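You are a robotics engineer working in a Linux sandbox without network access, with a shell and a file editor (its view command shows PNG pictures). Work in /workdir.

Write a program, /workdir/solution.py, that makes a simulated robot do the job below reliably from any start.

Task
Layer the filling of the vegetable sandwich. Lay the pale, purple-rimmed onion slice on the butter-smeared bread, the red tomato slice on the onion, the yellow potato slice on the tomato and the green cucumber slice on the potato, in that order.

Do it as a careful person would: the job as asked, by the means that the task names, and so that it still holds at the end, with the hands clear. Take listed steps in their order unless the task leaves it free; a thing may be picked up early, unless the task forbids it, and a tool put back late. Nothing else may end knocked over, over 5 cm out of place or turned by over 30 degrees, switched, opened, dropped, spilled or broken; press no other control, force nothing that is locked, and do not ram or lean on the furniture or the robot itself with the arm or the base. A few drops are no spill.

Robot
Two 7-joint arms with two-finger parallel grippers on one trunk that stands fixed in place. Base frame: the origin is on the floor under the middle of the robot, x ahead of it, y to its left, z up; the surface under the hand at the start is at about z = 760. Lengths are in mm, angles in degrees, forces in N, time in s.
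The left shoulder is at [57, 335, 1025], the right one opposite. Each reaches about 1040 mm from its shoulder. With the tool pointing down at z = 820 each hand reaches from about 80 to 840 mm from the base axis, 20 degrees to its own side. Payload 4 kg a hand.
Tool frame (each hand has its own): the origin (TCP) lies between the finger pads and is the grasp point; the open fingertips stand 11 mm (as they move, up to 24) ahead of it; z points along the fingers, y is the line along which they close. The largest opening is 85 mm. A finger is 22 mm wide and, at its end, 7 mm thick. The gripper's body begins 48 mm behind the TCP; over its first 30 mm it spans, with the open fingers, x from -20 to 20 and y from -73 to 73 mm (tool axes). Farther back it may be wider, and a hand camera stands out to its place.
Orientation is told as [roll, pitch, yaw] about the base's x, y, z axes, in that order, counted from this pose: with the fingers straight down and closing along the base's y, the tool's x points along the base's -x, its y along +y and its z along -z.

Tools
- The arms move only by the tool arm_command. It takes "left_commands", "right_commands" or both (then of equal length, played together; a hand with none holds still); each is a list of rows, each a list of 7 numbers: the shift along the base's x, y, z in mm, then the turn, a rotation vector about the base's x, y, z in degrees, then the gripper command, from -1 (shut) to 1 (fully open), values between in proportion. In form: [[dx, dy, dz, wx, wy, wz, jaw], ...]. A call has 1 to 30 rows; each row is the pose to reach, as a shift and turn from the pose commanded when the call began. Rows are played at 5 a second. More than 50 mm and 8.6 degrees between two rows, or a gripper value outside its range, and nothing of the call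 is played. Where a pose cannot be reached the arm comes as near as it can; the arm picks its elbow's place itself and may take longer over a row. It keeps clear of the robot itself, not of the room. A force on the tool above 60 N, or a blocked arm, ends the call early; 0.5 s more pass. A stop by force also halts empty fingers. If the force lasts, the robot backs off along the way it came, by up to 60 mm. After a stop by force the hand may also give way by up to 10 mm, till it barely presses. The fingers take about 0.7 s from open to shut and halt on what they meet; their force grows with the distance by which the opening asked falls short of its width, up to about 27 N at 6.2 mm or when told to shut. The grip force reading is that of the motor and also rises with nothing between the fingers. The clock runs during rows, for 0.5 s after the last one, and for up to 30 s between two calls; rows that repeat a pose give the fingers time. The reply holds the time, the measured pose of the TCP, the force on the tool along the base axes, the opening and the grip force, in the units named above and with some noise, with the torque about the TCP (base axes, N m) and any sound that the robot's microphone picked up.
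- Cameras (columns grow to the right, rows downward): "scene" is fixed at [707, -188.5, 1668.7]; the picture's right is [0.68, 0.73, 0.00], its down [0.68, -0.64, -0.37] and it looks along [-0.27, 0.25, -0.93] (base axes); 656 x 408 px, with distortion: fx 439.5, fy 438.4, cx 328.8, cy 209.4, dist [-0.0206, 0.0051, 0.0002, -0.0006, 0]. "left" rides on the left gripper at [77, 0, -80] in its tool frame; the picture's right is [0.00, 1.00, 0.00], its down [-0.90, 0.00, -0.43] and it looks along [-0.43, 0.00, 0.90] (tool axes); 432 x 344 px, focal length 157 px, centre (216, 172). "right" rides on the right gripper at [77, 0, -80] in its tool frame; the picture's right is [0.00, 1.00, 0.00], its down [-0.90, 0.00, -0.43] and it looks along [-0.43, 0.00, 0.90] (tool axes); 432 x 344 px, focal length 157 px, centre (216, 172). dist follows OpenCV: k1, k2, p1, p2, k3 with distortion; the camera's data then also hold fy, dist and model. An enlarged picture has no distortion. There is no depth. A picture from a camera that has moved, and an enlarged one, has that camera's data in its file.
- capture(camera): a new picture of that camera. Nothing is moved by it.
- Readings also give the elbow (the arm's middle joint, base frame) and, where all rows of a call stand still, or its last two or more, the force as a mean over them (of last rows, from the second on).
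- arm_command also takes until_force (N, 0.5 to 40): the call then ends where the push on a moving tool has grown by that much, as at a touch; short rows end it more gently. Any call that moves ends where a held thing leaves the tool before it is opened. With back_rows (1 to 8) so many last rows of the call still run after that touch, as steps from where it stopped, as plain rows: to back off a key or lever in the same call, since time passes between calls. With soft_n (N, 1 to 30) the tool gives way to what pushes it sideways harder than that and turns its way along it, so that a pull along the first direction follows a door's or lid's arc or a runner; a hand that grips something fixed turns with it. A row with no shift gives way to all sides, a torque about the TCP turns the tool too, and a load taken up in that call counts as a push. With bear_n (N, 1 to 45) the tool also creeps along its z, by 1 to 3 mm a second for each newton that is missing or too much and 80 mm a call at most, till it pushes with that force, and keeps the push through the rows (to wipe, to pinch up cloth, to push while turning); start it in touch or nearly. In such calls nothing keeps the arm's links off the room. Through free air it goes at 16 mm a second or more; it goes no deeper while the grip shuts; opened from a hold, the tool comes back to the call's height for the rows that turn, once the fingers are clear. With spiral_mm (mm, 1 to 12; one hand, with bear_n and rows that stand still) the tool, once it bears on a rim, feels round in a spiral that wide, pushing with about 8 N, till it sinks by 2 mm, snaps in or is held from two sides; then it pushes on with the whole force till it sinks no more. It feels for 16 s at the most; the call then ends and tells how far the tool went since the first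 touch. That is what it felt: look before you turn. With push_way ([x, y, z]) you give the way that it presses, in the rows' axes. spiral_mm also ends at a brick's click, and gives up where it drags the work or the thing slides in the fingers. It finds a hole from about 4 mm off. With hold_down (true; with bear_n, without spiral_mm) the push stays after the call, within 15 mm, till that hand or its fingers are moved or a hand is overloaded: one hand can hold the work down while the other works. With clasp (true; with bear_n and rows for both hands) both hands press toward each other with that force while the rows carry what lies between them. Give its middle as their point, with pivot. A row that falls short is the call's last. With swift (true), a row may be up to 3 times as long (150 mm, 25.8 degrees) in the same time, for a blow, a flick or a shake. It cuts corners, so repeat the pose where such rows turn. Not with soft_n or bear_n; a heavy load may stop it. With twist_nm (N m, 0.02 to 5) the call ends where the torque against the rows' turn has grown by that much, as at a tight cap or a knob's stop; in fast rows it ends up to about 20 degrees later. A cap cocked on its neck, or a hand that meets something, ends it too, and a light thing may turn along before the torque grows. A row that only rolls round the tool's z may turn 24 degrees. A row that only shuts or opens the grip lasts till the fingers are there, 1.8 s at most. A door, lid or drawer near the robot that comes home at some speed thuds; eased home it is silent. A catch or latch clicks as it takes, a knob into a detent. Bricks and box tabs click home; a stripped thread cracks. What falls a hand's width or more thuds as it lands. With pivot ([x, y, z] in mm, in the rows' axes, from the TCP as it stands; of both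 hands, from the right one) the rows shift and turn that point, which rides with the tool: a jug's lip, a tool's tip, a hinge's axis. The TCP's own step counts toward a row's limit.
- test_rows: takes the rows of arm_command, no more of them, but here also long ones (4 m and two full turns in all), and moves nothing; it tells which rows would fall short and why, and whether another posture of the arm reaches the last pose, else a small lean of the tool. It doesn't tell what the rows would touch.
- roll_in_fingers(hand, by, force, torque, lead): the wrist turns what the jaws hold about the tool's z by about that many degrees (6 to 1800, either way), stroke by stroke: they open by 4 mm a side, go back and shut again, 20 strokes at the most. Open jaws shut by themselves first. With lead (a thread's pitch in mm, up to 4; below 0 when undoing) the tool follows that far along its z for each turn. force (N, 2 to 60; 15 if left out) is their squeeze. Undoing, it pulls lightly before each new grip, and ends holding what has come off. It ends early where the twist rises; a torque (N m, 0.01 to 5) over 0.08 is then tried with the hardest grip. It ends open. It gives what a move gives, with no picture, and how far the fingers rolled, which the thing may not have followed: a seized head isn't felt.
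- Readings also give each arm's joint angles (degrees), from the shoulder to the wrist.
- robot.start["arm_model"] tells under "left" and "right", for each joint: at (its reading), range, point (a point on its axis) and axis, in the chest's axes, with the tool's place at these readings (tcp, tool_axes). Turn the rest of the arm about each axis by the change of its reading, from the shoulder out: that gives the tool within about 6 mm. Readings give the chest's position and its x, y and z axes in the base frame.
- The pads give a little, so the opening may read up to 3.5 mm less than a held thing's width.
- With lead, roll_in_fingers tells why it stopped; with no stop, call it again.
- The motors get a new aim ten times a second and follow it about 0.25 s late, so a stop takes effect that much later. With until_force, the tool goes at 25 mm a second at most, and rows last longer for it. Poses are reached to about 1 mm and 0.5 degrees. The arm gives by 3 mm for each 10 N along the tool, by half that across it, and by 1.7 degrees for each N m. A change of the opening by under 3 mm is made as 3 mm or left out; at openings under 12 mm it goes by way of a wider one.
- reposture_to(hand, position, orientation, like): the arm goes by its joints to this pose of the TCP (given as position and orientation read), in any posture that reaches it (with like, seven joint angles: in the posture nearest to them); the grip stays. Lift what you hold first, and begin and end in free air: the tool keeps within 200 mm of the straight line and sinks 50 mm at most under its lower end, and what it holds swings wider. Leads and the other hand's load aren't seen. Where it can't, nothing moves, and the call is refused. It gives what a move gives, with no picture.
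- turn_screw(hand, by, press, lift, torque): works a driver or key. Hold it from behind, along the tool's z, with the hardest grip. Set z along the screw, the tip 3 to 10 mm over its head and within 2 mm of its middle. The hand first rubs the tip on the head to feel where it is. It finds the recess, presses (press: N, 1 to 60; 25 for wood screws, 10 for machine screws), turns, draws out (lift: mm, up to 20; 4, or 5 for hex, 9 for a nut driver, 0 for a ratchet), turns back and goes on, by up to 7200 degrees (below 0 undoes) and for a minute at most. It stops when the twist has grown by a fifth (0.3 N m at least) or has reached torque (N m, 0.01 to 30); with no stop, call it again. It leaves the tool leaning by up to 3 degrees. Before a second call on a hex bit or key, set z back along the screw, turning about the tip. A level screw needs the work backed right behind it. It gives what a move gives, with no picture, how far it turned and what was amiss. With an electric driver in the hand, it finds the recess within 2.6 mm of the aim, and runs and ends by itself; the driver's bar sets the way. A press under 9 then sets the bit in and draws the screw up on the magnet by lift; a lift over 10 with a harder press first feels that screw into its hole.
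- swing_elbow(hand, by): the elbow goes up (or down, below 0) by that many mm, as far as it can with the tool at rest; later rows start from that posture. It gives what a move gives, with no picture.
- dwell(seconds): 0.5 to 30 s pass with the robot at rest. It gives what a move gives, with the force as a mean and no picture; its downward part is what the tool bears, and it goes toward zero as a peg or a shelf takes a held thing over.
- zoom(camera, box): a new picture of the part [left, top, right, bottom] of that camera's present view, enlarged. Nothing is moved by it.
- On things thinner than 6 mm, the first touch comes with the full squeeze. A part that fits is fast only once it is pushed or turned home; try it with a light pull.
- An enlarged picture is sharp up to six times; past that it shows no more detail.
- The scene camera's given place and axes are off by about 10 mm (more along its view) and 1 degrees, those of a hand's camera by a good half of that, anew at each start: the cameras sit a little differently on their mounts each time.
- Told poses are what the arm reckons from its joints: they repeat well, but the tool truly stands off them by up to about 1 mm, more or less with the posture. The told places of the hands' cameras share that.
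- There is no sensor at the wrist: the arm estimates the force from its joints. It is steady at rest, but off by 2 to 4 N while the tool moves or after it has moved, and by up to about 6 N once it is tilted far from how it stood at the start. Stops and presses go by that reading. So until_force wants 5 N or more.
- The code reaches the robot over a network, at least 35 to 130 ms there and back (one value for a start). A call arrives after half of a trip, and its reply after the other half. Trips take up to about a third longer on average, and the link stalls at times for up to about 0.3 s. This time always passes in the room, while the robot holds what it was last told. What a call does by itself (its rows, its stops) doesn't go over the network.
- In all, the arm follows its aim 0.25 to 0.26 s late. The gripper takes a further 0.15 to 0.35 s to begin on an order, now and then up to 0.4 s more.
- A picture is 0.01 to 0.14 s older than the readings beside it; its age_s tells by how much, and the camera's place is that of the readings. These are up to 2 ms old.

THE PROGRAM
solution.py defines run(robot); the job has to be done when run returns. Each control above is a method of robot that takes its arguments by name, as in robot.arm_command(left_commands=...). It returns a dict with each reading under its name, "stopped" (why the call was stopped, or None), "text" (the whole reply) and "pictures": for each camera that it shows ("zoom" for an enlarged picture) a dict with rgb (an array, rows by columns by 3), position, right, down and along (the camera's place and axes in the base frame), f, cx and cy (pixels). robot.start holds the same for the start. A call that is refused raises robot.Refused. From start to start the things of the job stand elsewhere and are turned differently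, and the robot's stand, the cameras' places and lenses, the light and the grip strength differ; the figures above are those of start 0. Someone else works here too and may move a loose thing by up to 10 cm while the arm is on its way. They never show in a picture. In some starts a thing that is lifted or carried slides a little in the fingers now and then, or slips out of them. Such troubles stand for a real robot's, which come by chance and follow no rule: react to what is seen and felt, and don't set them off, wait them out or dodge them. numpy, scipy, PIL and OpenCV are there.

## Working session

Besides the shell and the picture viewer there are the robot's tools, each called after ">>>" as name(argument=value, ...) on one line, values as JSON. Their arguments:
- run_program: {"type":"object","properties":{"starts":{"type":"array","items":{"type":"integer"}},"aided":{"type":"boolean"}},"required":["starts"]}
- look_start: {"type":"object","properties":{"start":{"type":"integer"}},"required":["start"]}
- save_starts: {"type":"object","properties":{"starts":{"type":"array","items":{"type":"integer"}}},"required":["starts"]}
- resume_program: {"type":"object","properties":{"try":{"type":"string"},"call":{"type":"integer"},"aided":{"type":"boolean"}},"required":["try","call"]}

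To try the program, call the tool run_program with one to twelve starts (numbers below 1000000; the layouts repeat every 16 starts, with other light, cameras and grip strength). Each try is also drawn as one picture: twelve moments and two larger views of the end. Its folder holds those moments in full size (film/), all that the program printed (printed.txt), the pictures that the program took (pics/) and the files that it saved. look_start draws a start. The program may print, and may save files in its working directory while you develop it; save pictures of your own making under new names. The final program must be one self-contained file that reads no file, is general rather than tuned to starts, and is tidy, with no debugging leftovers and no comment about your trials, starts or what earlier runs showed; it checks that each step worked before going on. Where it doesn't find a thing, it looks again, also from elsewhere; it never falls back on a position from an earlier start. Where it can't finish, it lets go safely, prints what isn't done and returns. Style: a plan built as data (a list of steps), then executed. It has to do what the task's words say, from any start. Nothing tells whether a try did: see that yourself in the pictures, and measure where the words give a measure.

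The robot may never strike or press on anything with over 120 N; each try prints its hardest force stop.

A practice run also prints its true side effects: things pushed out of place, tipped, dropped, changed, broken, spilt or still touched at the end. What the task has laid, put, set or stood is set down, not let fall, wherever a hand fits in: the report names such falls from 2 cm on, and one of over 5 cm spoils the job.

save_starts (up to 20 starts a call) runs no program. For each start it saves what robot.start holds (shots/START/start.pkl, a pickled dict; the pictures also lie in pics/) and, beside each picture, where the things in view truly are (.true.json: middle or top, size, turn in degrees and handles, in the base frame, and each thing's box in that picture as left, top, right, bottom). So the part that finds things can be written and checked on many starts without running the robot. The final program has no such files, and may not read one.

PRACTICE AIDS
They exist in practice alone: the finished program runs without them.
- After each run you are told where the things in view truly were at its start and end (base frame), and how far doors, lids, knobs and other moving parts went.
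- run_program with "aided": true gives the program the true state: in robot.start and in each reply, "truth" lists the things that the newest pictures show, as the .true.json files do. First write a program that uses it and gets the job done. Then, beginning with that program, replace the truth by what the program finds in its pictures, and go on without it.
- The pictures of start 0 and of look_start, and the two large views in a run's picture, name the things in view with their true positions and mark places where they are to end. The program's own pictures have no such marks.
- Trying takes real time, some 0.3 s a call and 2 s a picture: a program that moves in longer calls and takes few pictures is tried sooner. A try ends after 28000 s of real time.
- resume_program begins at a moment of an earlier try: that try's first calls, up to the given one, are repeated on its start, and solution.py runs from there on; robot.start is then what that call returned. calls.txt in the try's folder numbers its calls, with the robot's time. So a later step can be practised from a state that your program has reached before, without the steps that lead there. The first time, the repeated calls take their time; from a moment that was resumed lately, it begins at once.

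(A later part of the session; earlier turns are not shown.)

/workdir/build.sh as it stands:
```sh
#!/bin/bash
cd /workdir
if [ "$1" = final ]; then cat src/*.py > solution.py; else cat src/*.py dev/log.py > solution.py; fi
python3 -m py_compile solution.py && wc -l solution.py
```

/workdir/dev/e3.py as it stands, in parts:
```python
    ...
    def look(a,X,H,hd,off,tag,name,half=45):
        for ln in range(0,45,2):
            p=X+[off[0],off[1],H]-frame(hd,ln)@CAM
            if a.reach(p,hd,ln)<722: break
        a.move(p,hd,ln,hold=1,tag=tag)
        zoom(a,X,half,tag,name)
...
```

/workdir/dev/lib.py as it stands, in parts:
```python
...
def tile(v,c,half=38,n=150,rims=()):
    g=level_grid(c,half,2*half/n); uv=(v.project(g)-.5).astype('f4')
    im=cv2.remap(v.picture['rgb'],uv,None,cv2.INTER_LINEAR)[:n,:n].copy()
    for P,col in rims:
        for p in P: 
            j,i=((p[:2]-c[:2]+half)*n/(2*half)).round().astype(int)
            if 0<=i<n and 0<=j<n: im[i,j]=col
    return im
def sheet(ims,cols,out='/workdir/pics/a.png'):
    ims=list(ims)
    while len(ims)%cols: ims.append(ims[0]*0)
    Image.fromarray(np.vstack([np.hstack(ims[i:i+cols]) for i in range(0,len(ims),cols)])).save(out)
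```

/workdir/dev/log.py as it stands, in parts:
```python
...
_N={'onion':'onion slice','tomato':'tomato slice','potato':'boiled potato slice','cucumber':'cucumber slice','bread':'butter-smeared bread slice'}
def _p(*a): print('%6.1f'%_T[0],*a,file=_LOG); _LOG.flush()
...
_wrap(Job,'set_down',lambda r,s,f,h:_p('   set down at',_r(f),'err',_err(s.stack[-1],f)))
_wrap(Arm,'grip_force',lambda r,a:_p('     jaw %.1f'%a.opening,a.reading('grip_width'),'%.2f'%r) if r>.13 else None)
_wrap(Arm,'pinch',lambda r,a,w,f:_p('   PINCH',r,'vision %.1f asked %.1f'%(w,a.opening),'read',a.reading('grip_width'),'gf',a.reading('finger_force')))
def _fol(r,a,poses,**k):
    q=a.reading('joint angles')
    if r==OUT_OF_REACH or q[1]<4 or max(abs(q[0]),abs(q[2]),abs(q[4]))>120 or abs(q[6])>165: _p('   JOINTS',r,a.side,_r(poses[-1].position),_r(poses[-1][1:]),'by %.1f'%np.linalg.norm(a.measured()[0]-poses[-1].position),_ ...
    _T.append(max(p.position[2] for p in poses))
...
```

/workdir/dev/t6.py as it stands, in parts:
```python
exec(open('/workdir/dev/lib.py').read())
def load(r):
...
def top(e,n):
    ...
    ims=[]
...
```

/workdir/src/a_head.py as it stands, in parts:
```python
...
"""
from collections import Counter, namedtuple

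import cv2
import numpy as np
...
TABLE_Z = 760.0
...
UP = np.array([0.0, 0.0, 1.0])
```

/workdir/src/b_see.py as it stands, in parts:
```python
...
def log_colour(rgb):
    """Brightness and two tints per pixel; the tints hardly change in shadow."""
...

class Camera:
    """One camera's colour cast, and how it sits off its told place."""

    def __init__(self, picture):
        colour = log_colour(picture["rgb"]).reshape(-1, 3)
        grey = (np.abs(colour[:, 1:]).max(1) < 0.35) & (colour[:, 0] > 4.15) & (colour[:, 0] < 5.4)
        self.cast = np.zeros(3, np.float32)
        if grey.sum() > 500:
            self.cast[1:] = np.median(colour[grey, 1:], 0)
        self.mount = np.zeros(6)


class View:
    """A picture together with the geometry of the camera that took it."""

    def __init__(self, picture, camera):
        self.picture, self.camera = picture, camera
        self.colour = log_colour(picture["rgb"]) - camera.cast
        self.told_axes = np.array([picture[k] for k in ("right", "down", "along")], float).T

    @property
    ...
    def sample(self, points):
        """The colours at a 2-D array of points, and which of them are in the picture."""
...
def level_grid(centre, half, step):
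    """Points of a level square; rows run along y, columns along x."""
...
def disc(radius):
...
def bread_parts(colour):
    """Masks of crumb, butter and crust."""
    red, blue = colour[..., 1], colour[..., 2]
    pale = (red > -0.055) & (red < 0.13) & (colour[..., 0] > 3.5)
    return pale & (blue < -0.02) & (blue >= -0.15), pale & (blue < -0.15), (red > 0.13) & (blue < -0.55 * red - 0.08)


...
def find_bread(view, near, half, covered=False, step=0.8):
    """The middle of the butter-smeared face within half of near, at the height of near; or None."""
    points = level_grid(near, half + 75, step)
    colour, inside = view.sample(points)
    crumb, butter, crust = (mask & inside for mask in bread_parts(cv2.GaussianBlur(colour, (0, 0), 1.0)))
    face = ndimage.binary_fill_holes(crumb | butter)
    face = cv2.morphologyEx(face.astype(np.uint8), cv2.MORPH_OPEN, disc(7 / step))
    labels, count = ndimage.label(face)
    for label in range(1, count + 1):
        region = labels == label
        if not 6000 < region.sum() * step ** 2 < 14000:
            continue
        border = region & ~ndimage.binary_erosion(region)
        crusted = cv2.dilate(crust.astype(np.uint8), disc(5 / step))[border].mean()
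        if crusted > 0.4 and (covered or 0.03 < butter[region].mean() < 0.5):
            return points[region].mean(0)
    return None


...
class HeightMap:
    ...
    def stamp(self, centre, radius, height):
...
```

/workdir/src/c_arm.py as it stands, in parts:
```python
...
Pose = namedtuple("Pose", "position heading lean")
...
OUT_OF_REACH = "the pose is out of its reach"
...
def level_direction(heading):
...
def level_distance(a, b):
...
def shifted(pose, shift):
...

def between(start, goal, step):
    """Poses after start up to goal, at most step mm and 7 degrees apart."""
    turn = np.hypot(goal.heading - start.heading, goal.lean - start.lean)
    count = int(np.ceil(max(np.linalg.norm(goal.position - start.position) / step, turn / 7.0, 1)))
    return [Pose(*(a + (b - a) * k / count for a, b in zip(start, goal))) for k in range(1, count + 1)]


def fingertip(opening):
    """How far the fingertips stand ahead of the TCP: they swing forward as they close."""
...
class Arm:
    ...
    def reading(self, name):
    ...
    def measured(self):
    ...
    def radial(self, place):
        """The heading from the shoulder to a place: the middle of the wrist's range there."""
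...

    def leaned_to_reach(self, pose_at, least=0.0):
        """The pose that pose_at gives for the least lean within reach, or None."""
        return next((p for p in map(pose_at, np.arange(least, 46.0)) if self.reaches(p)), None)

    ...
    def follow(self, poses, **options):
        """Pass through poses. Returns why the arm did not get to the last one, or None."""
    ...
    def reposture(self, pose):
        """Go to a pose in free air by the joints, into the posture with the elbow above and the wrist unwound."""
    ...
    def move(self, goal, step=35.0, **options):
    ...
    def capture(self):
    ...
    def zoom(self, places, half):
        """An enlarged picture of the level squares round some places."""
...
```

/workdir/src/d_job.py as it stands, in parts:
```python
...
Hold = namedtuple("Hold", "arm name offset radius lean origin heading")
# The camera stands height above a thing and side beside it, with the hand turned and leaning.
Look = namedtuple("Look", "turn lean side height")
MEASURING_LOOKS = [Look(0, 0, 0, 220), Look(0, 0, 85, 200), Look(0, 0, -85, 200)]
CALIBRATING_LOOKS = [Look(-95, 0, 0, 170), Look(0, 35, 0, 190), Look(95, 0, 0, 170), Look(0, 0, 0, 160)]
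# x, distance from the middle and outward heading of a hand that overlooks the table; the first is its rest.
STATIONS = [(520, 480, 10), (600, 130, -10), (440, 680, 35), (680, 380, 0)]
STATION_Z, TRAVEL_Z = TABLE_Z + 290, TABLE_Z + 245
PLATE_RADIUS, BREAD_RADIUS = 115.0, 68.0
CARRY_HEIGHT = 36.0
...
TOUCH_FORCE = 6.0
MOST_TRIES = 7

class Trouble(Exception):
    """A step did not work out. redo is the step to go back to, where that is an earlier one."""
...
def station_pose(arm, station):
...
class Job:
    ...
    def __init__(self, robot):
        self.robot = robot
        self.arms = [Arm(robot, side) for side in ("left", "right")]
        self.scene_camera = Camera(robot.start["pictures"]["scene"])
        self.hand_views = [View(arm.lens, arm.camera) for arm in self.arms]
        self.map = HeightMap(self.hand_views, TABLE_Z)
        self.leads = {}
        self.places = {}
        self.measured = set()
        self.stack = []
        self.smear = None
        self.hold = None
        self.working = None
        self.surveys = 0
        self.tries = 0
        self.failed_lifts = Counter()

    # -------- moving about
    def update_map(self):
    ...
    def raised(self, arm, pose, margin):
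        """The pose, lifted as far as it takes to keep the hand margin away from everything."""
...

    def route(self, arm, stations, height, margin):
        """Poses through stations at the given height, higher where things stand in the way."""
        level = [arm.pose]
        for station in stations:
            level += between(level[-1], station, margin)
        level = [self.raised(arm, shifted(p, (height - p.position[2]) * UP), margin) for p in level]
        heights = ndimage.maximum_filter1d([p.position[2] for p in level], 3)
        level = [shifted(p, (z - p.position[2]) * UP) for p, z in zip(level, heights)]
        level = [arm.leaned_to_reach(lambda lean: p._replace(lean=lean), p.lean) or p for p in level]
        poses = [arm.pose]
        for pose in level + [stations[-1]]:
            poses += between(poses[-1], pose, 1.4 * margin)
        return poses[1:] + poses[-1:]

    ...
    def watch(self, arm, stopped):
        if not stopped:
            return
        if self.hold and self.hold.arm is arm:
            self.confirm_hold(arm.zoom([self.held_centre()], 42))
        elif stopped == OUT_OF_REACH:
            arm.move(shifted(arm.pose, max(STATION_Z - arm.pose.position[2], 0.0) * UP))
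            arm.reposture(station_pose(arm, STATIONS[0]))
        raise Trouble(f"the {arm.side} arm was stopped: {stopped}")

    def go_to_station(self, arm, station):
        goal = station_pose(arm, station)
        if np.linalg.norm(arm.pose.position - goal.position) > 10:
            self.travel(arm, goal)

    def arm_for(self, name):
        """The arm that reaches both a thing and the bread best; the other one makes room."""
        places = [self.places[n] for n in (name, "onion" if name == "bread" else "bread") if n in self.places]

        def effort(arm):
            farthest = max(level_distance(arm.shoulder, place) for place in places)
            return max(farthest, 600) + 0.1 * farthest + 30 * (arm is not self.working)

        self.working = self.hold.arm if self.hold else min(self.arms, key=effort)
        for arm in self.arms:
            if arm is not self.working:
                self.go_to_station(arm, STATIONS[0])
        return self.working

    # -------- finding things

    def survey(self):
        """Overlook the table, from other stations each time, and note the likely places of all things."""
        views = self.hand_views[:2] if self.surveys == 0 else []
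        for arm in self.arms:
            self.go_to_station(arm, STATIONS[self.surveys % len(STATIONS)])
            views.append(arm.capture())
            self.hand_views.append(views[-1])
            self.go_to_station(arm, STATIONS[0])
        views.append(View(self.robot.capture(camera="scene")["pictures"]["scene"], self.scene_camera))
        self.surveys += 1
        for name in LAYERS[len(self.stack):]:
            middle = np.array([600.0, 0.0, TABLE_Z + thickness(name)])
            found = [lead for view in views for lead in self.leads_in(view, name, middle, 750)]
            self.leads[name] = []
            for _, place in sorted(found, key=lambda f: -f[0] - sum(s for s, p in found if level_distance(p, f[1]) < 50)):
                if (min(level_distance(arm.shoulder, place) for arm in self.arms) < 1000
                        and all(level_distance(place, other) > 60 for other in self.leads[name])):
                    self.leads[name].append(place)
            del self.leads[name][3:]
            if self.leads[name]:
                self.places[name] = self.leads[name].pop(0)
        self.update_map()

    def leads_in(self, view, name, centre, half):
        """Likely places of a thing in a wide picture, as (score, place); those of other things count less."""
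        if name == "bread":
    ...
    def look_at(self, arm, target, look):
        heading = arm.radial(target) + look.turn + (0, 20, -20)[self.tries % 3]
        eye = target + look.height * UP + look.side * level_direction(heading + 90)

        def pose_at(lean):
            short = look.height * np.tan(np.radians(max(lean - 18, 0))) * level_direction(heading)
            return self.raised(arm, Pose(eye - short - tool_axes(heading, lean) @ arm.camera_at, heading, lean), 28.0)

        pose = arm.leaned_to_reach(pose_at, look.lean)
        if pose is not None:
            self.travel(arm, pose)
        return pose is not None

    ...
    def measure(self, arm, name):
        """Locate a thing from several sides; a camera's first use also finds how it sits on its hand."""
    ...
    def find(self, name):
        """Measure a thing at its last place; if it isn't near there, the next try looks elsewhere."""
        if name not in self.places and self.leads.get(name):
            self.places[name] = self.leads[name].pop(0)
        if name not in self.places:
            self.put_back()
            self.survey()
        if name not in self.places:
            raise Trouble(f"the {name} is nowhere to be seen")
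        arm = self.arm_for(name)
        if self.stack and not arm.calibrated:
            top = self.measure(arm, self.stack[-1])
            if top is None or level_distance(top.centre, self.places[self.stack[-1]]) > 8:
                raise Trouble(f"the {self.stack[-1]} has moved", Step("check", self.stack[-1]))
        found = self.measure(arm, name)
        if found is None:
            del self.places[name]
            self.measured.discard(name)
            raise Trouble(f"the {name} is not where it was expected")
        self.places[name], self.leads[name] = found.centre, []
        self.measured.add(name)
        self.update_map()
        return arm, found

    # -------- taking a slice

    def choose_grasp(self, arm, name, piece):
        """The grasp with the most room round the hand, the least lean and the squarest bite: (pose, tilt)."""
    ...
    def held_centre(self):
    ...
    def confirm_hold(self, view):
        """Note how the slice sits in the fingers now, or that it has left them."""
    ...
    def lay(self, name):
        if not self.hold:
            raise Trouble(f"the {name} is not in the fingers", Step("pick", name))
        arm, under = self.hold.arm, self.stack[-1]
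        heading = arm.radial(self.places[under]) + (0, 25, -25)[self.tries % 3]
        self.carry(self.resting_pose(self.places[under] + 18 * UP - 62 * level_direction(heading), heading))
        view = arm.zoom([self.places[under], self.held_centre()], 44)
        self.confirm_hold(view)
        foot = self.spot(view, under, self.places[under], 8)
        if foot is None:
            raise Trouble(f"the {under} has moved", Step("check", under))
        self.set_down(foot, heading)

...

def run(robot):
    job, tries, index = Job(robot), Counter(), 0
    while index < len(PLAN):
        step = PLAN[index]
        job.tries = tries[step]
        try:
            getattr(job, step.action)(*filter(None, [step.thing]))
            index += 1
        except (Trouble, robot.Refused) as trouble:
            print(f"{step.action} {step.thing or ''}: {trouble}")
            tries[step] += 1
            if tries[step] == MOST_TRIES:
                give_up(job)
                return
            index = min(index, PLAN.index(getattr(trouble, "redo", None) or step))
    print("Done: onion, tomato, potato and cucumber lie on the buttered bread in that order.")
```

```bash
cd /workdir && python3 - <<'EOF'
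p='src/b_see.py'; s=open(p).read()
a=s.index('class Camera:'); b=s.index('class View:')
s=s[:a]+'''class Camera:
    """One camera's colour cast, judged by the grey floor and the wooden table, and how it sits off its told place."""

    FLOOR_TINT, WOOD_TINT = (-0.033, 0.025), (0.748, -0.285)

    def __init__(self, picture):
        colour = log_colour(picture["rgb"]).reshape(-1, 3)
        light, red, blue = colour.T
        grey = (np.abs(colour[:, 1:]).max(1) < 0.35) & (light > 4.15) & (light < 5.4)
        floor = grey & (blue - red > np.percentile((blue - red)[grey], 60)) if grey.any() else grey
        wood = (red > 0.5) & (red < 1.15) & (light > 3.5) & (blue < -0.05)
        casts = [np.median(colour[mask, 1:], 0) - tint
                 for mask, tint in ((floor, self.FLOOR_TINT), (wood, self.WOOD_TINT)) if mask.sum() > 500]
        self.cast = np.float32([0, *np.mean(casts or [(0, 0)], 0)])
        self.mount = np.zeros(6)


'''+s[b:]
s=s.replace('''    return pale & (blue < -0.02) & (blue >= -0.15), pale & (blue < -0.15), (red > 0.13) & (blue < -0.55 * red - 0.08)''',
'''    crumb = pale & (blue >= -0.15) & ((blue < -0.02) | (colour[..., 0] > 5.45))
    return crumb, pale & (blue < -0.15), (red > 0.13) & (blue < -0.55 * red - 0.08)''')
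open(p,'w').write(s)

p='src/c_arm.py'; s=open(p).read()
s=s.replace('''    def leaned_to_reach(''','''    def tangled(self):
        """Whether the shoulder or the wrist has flipped over, which leaves the arm little range."""
        angles = self.reading("joint angles")
        return min(angles[1], angles[5]) < 0

    def leaned_to_reach(''',1)
s=s.replace('''def between(''','''def at_height(pose, z):
    return shifted(pose, (z - pose.position[2]) * UP)


def between(''',1)
open(p,'w').write(s)

p='src/d_job.py'; s=open(p).read()
s=s.replace('CALIBRATING_LOOKS = [Look(-95, 0, 0, 170), Look(0, 35, 0, 190), Look(95, 0, 0, 170), Look(0, 0, 0, 160)]',
 'CALIBRATING_LOOKS = [Look(-95, 0, 0, 170), Look(0, 0, 0, 160), Look(85, 35, 0, 190), Look(95, 0, 0, 170)]')
s=s.replace('with the hand turned and leaning.','with the hand turned inward and leaning.')
s=s.replace('heading = arm.radial(target) + look.turn + (0, 20, -20)[self.tries % 3]','heading = arm.radial(target) - arm.outward * look.turn + (0, 20, -20)[self.tries % 3]')
a=s.index('# x, distance from the middle'); b=s.index('STATION_Z, TRAVEL_Z')
s=s[:a]+'''# x, distance from the middle and outward heading of a hand that overlooks the table.
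REST = (520, 480, 10)
STATIONS = [(630, 170, -5), (680, 380, 0), (540, 60, -25), (440, 680, 35)]
'''+s[b:]
s=s.replace('MOST_TRIES = 7','MOST_TRIES = 12')
s=s.replace('STATIONS[0]','REST')
a=s.index('    def route(self'); b=s.index('    def go_to_station(self')
s=s[:a]+'''    def route(self, arm, via, goal, height, margin):
        """Poses by way of via to goal at the given height, higher where things stand in the way."""
        def room(pose):
            ways = [level_distance(pose.position, end.position) + 1.5 * abs(pose.heading - end.heading)
                    for end in (arm.pose, goal)]
            return float(np.clip(0.4 * min(ways), 6.0, margin))

        level = [arm.pose] + between(arm.pose, via, margin) + between(via, goal, margin)
        heights = [self.raised(arm, at_height(p, height), room(p)).position[2] for p in level]
        level = [at_height(p, z) for p, z in zip(level, ndimage.maximum_filter1d(heights, 3))]
        level = [arm.leaned_to_reach(lambda lean: p._replace(lean=lean), p.lean) or p for p in level]
        poses = [arm.pose]
        for pose in level + [goal]:
            poses += between(poses[-1], pose, 1.4 * margin)
        return poses[1:] + [goal]

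    def go(self, arm, goal, heights, margin, ceiling=np.inf):
        """Move to goal: straight if that stays within reach and under the ceiling, else by the best detour."""
        middle = Pose(*((a + b) / 2 for a, b in zip(arm.pose, goal)))
        detours = [0 * UP] + [size * level_direction(way) for size in (45, 100) for way in range(0, 360, 60)]
        best, least = None, np.inf
        for detour, heading, height in product(detours, (middle.heading, goal.heading, arm.pose.heading), heights):
            route = self.route(arm, shifted(middle, detour)._replace(heading=heading), goal, height, margin)
            excess = max(max(p.position[2] for p in route) - ceiling, 0) + 300 * (not all(map(arm.reaches, route)))
            if excess < least - 4:
                best, least = route, excess
            if least < 4:
                break
        self.watch(arm, arm.follow(best))

    def travel(self, arm, goal):
        height = max(arm.pose.position[2], goal.position[2])
        if level_distance(arm.pose.position, goal.position) > 200:
            height = max(height, TRAVEL_Z)
        self.go(arm, goal, (height, min(height, TABLE_Z + 150)), 28.0)

    def carry(self, goal):
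        """Take the held slice to goal, so low over the table that it would take no harm from slipping out."""
        arm = self.hold.arm
        height = TABLE_Z + CARRY_HEIGHT + fingertip(arm.opening)
        self.go(arm, goal, (height,), 14.0, max(height, goal.position[2], arm.pose.position[2]) + 6)

    def watch(self, arm, stopped):
        if not stopped:
            return
        if self.hold and self.hold.arm is arm:
            self.confirm_hold(arm.zoom([self.held_centre()], 42))
        elif stopped == OUT_OF_REACH:
            self.untangle(arm)
        raise Trouble(f"the {arm.side} arm was stopped: {stopped}")

    def untangle(self, arm):
        arm.move(at_height(arm.pose, max(STATION_Z, arm.pose.position[2])))
        arm.reposture(station_pose(arm, REST))

'''+s[b:]
s=s.replace('''            if arm is not self.working:
                self.go_to_station(arm, REST)
''','''            if arm is not self.working:
                self.go_to_station(arm, REST)
            elif arm.tangled() and not self.hold:
                self.untangle(arm)
''')
a=s.index('        views = self.hand_views[:2] if self.surveys == 0'); b=s.index('        views.append(View(self.robot.capture(camera="scene")')
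s=s[:a]+'''        earlier = len(self.hand_views) if self.surveys else 0
        for arm in self.arms:
            self.go_to_station(arm, REST)
            self.hand_views.append(arm.capture())
        self.update_map()
        for arm in self.arms:
            self.go_to_station(arm, STATIONS[self.surveys % len(STATIONS)])
            self.hand_views.append(arm.capture())
            self.go_to_station(arm, REST)
        views = self.hand_views[earlier:]
'''+s[b:]
s=s.replace('''        self.update_map()
        self.stamp(name, place)
        views = [first]''','''        self.update_map()
        if name == "bread":
            self.stamp(name, place)
        views = [first]''')
a=s.index('        found = self.measure(arm, name)\n'); b=s.index('        self.places[name], self.leads[name] = found.centre, []')
s=s[:a]+'''        try:
            found = self.measure(arm, name)
        except Trouble:
            self.doubts[name] += 1
            if self.doubts[name] % 2:
                raise
            found = None
        if found is None:
            del self.places[name]
            self.measured.discard(name)
            raise Trouble(f"the {name} is not where it was expected")
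        del self.doubts[name]
'''+s[b:]
s=s.replace('        self.failed_lifts = Counter()\n','        self.doubts = Counter()\n        self.failed_lifts = Counter()\n')
s=s.replace('heading = arm.radial(self.places[under]) + (0, 25, -25)[self.tries % 3]','turn = min(2.5 * self.hold.lean, 60.0) + (0, 25, -25)[self.tries % 3]\n        heading = arm.radial(self.places[under]) - arm.outward * turn')
open(p,'w').write(s)
p='src/a_head.py'; s=open(p).read()
s=s.replace('from collections import Counter, namedtuple\n','from collections import Counter, namedtuple\nfrom itertools import product\n')
open(p,'w').write(s)
p='dev/log.py'; s=open(p).read()
s=s.replace("if r==OUT_OF_REACH or q[1]<4 or max(abs(q[0]),abs(q[2]),abs(q[4]))>120 or abs(q[6])>165:","if r==OUT_OF_REACH or min(q[1],q[5])<6 or max(abs(q[0]),abs(q[2]),abs(q[4]))>130 or abs(q[6])>168:")
s=s.replace("def run(robot):\n","def _v(r,s,v,n,c,h):\n    if v.camera is s.scene_camera and n=='onion': _DATA.append(dict(t=_T[0],side='scene',pic=v.picture,mount=v.camera.mount,cast=v.camera.cast,args=('scene',),truth={k:_TRUTH.get(x) for k,x in _N.items()}))\n_wrap(Job,'leads_in',_v)\n_wrap(Job,'untangle',lambda r,s,a:_p('   UNTANGLE',a.side,a.reading('joint angles')))\ndef run(robot):\n    _DATA.extend(dict(t=0,side=h,pic=robot.start['pictures'][h],mount=np.zeros(6),cast=Camera(robot.start['pictures'][h]).cast,args=('start',),truth={}) for h in ('left','right'))\n")
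s=s.replace("if r>.13 else None","if r>.17 else None")
open(p,'w').write(s)
EOF
./build.sh; cat > dev/t12.py <<'EOF'
__name__='x'; exec(open('/workdir/dev/t6.py').read())
ims=[]
for r in sys.argv[1:]:
    D=load(r); e=next(e for e in D if e['args'] and len(e['args'])>1 and e['args'][1]==95); X=top(e,'bread')
    cam=e['v'].camera; s=int(r.split('start')[1])
    if s<76: cam.cast=Camera(pickle.load(open(f'shots/{s}/start.pkl','rb'))['pictures'][e['side']]).cast
    v=View(e['pic'],cam); c=find_bread(v,X,20); print(r,None if c is None else (c-X).round(1))
    g=level_grid(X,95,.8); col,_=v.sample(g); cr,bu,cs=bread_parts(cv2.GaussianBlur(col,(0,0),1.))
    ims+=[tile(v,X,95,238),(np.dstack([cs,bu,cr])*255).astype('u1')[:238,:238]]
sheet(ims,6)
EOF
python3 dev/t12.py runs/015_start{13,0,7,9,11} runs/010_start8
```

```text
1167 solution.py
runs/015_start13 [-1.6  1.7  0. ]
runs/015_start0 [-1.3  1.9  0. ]
runs/015_start7 [-0.5  0.9  0. ]
runs/015_start9 [-2.2  1.7  0. ]
runs/015_start11 [-2.   1.1  0. ]
runs/010_start8 [-2.5  1.7  0. ]
```

View /workdir/pics/a.png

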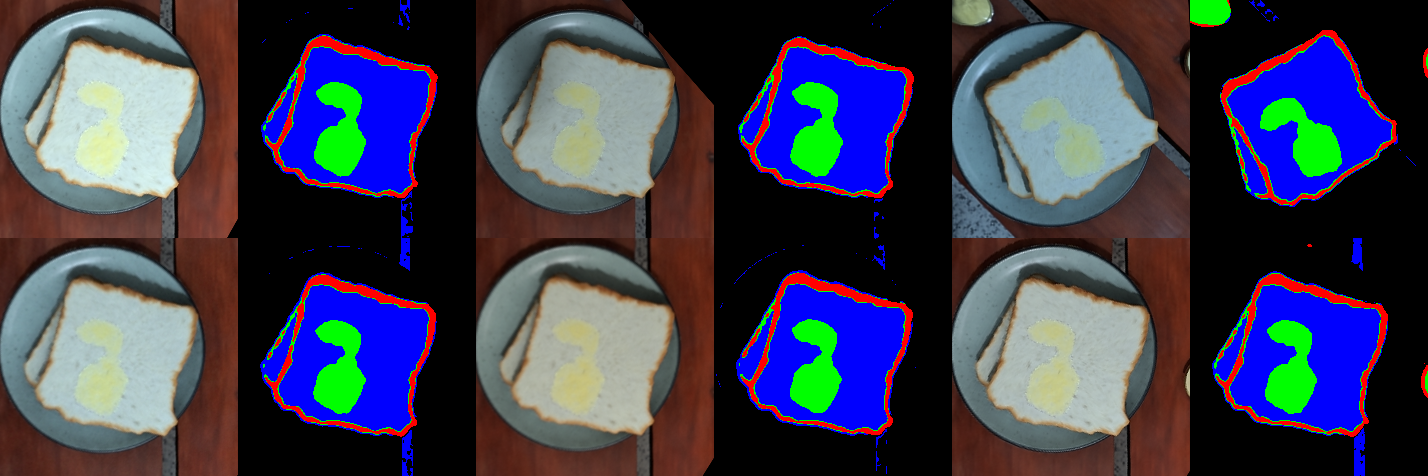

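```bash
cd /workdir && python3 - <<'EOF'
p='src/b_see.py'; s=open(p).read()
s=s.replace('''    face = ndimage.binary_fill_holes(crumb | butter)
''','''    face = ndimage.binary_fill_holes(ndimage.binary_opening(crumb | butter, disc(2 / step)))
''')
open(p,'w').write(s)
EOF
python3 dev/t12.py runs/015_start{13,0,7,9,11} runs/010_start8; ./build.sh; cat > dev/sum.sh <<'EOF'
#!/bin/bash
for d in "$@"; do echo "## $d"; grep -E "JOINTS|UNTANGLE|STOP|SOUND|!!|Traceback|Error" $d/log.txt | cut -c1-170 | head -${N:-12}
grep -E "carry top" $d/log.txt | awk '{printf "top %s/%s ", $4, $8}'; echo
grep -E "grasp|jaw|PINCH" $d/log.txt | awk '/grasp/{printf "\n  %s %s t%s l%s: ",$3,$4,$6,$8} /jaw/{printf "%s>%s ",$3,$5} /PINCH/{printf "(vision %s %s)",$5,$3}'; echo; done
EOF
chmod +x dev/sum.sh
```

```text
runs/015_start13 [-1.6  1.7  0. ]
runs/015_start0 [-1.3  1.9  0. ]
runs/015_start7 [-0.5  0.9  0. ]
runs/015_start9 [-2.2  1.7  0. ]
runs/015_start11 [-2.   1.1  0. ]
runs/010_start8 [-2.5  1.7  0. ]
1167 solution.py
```

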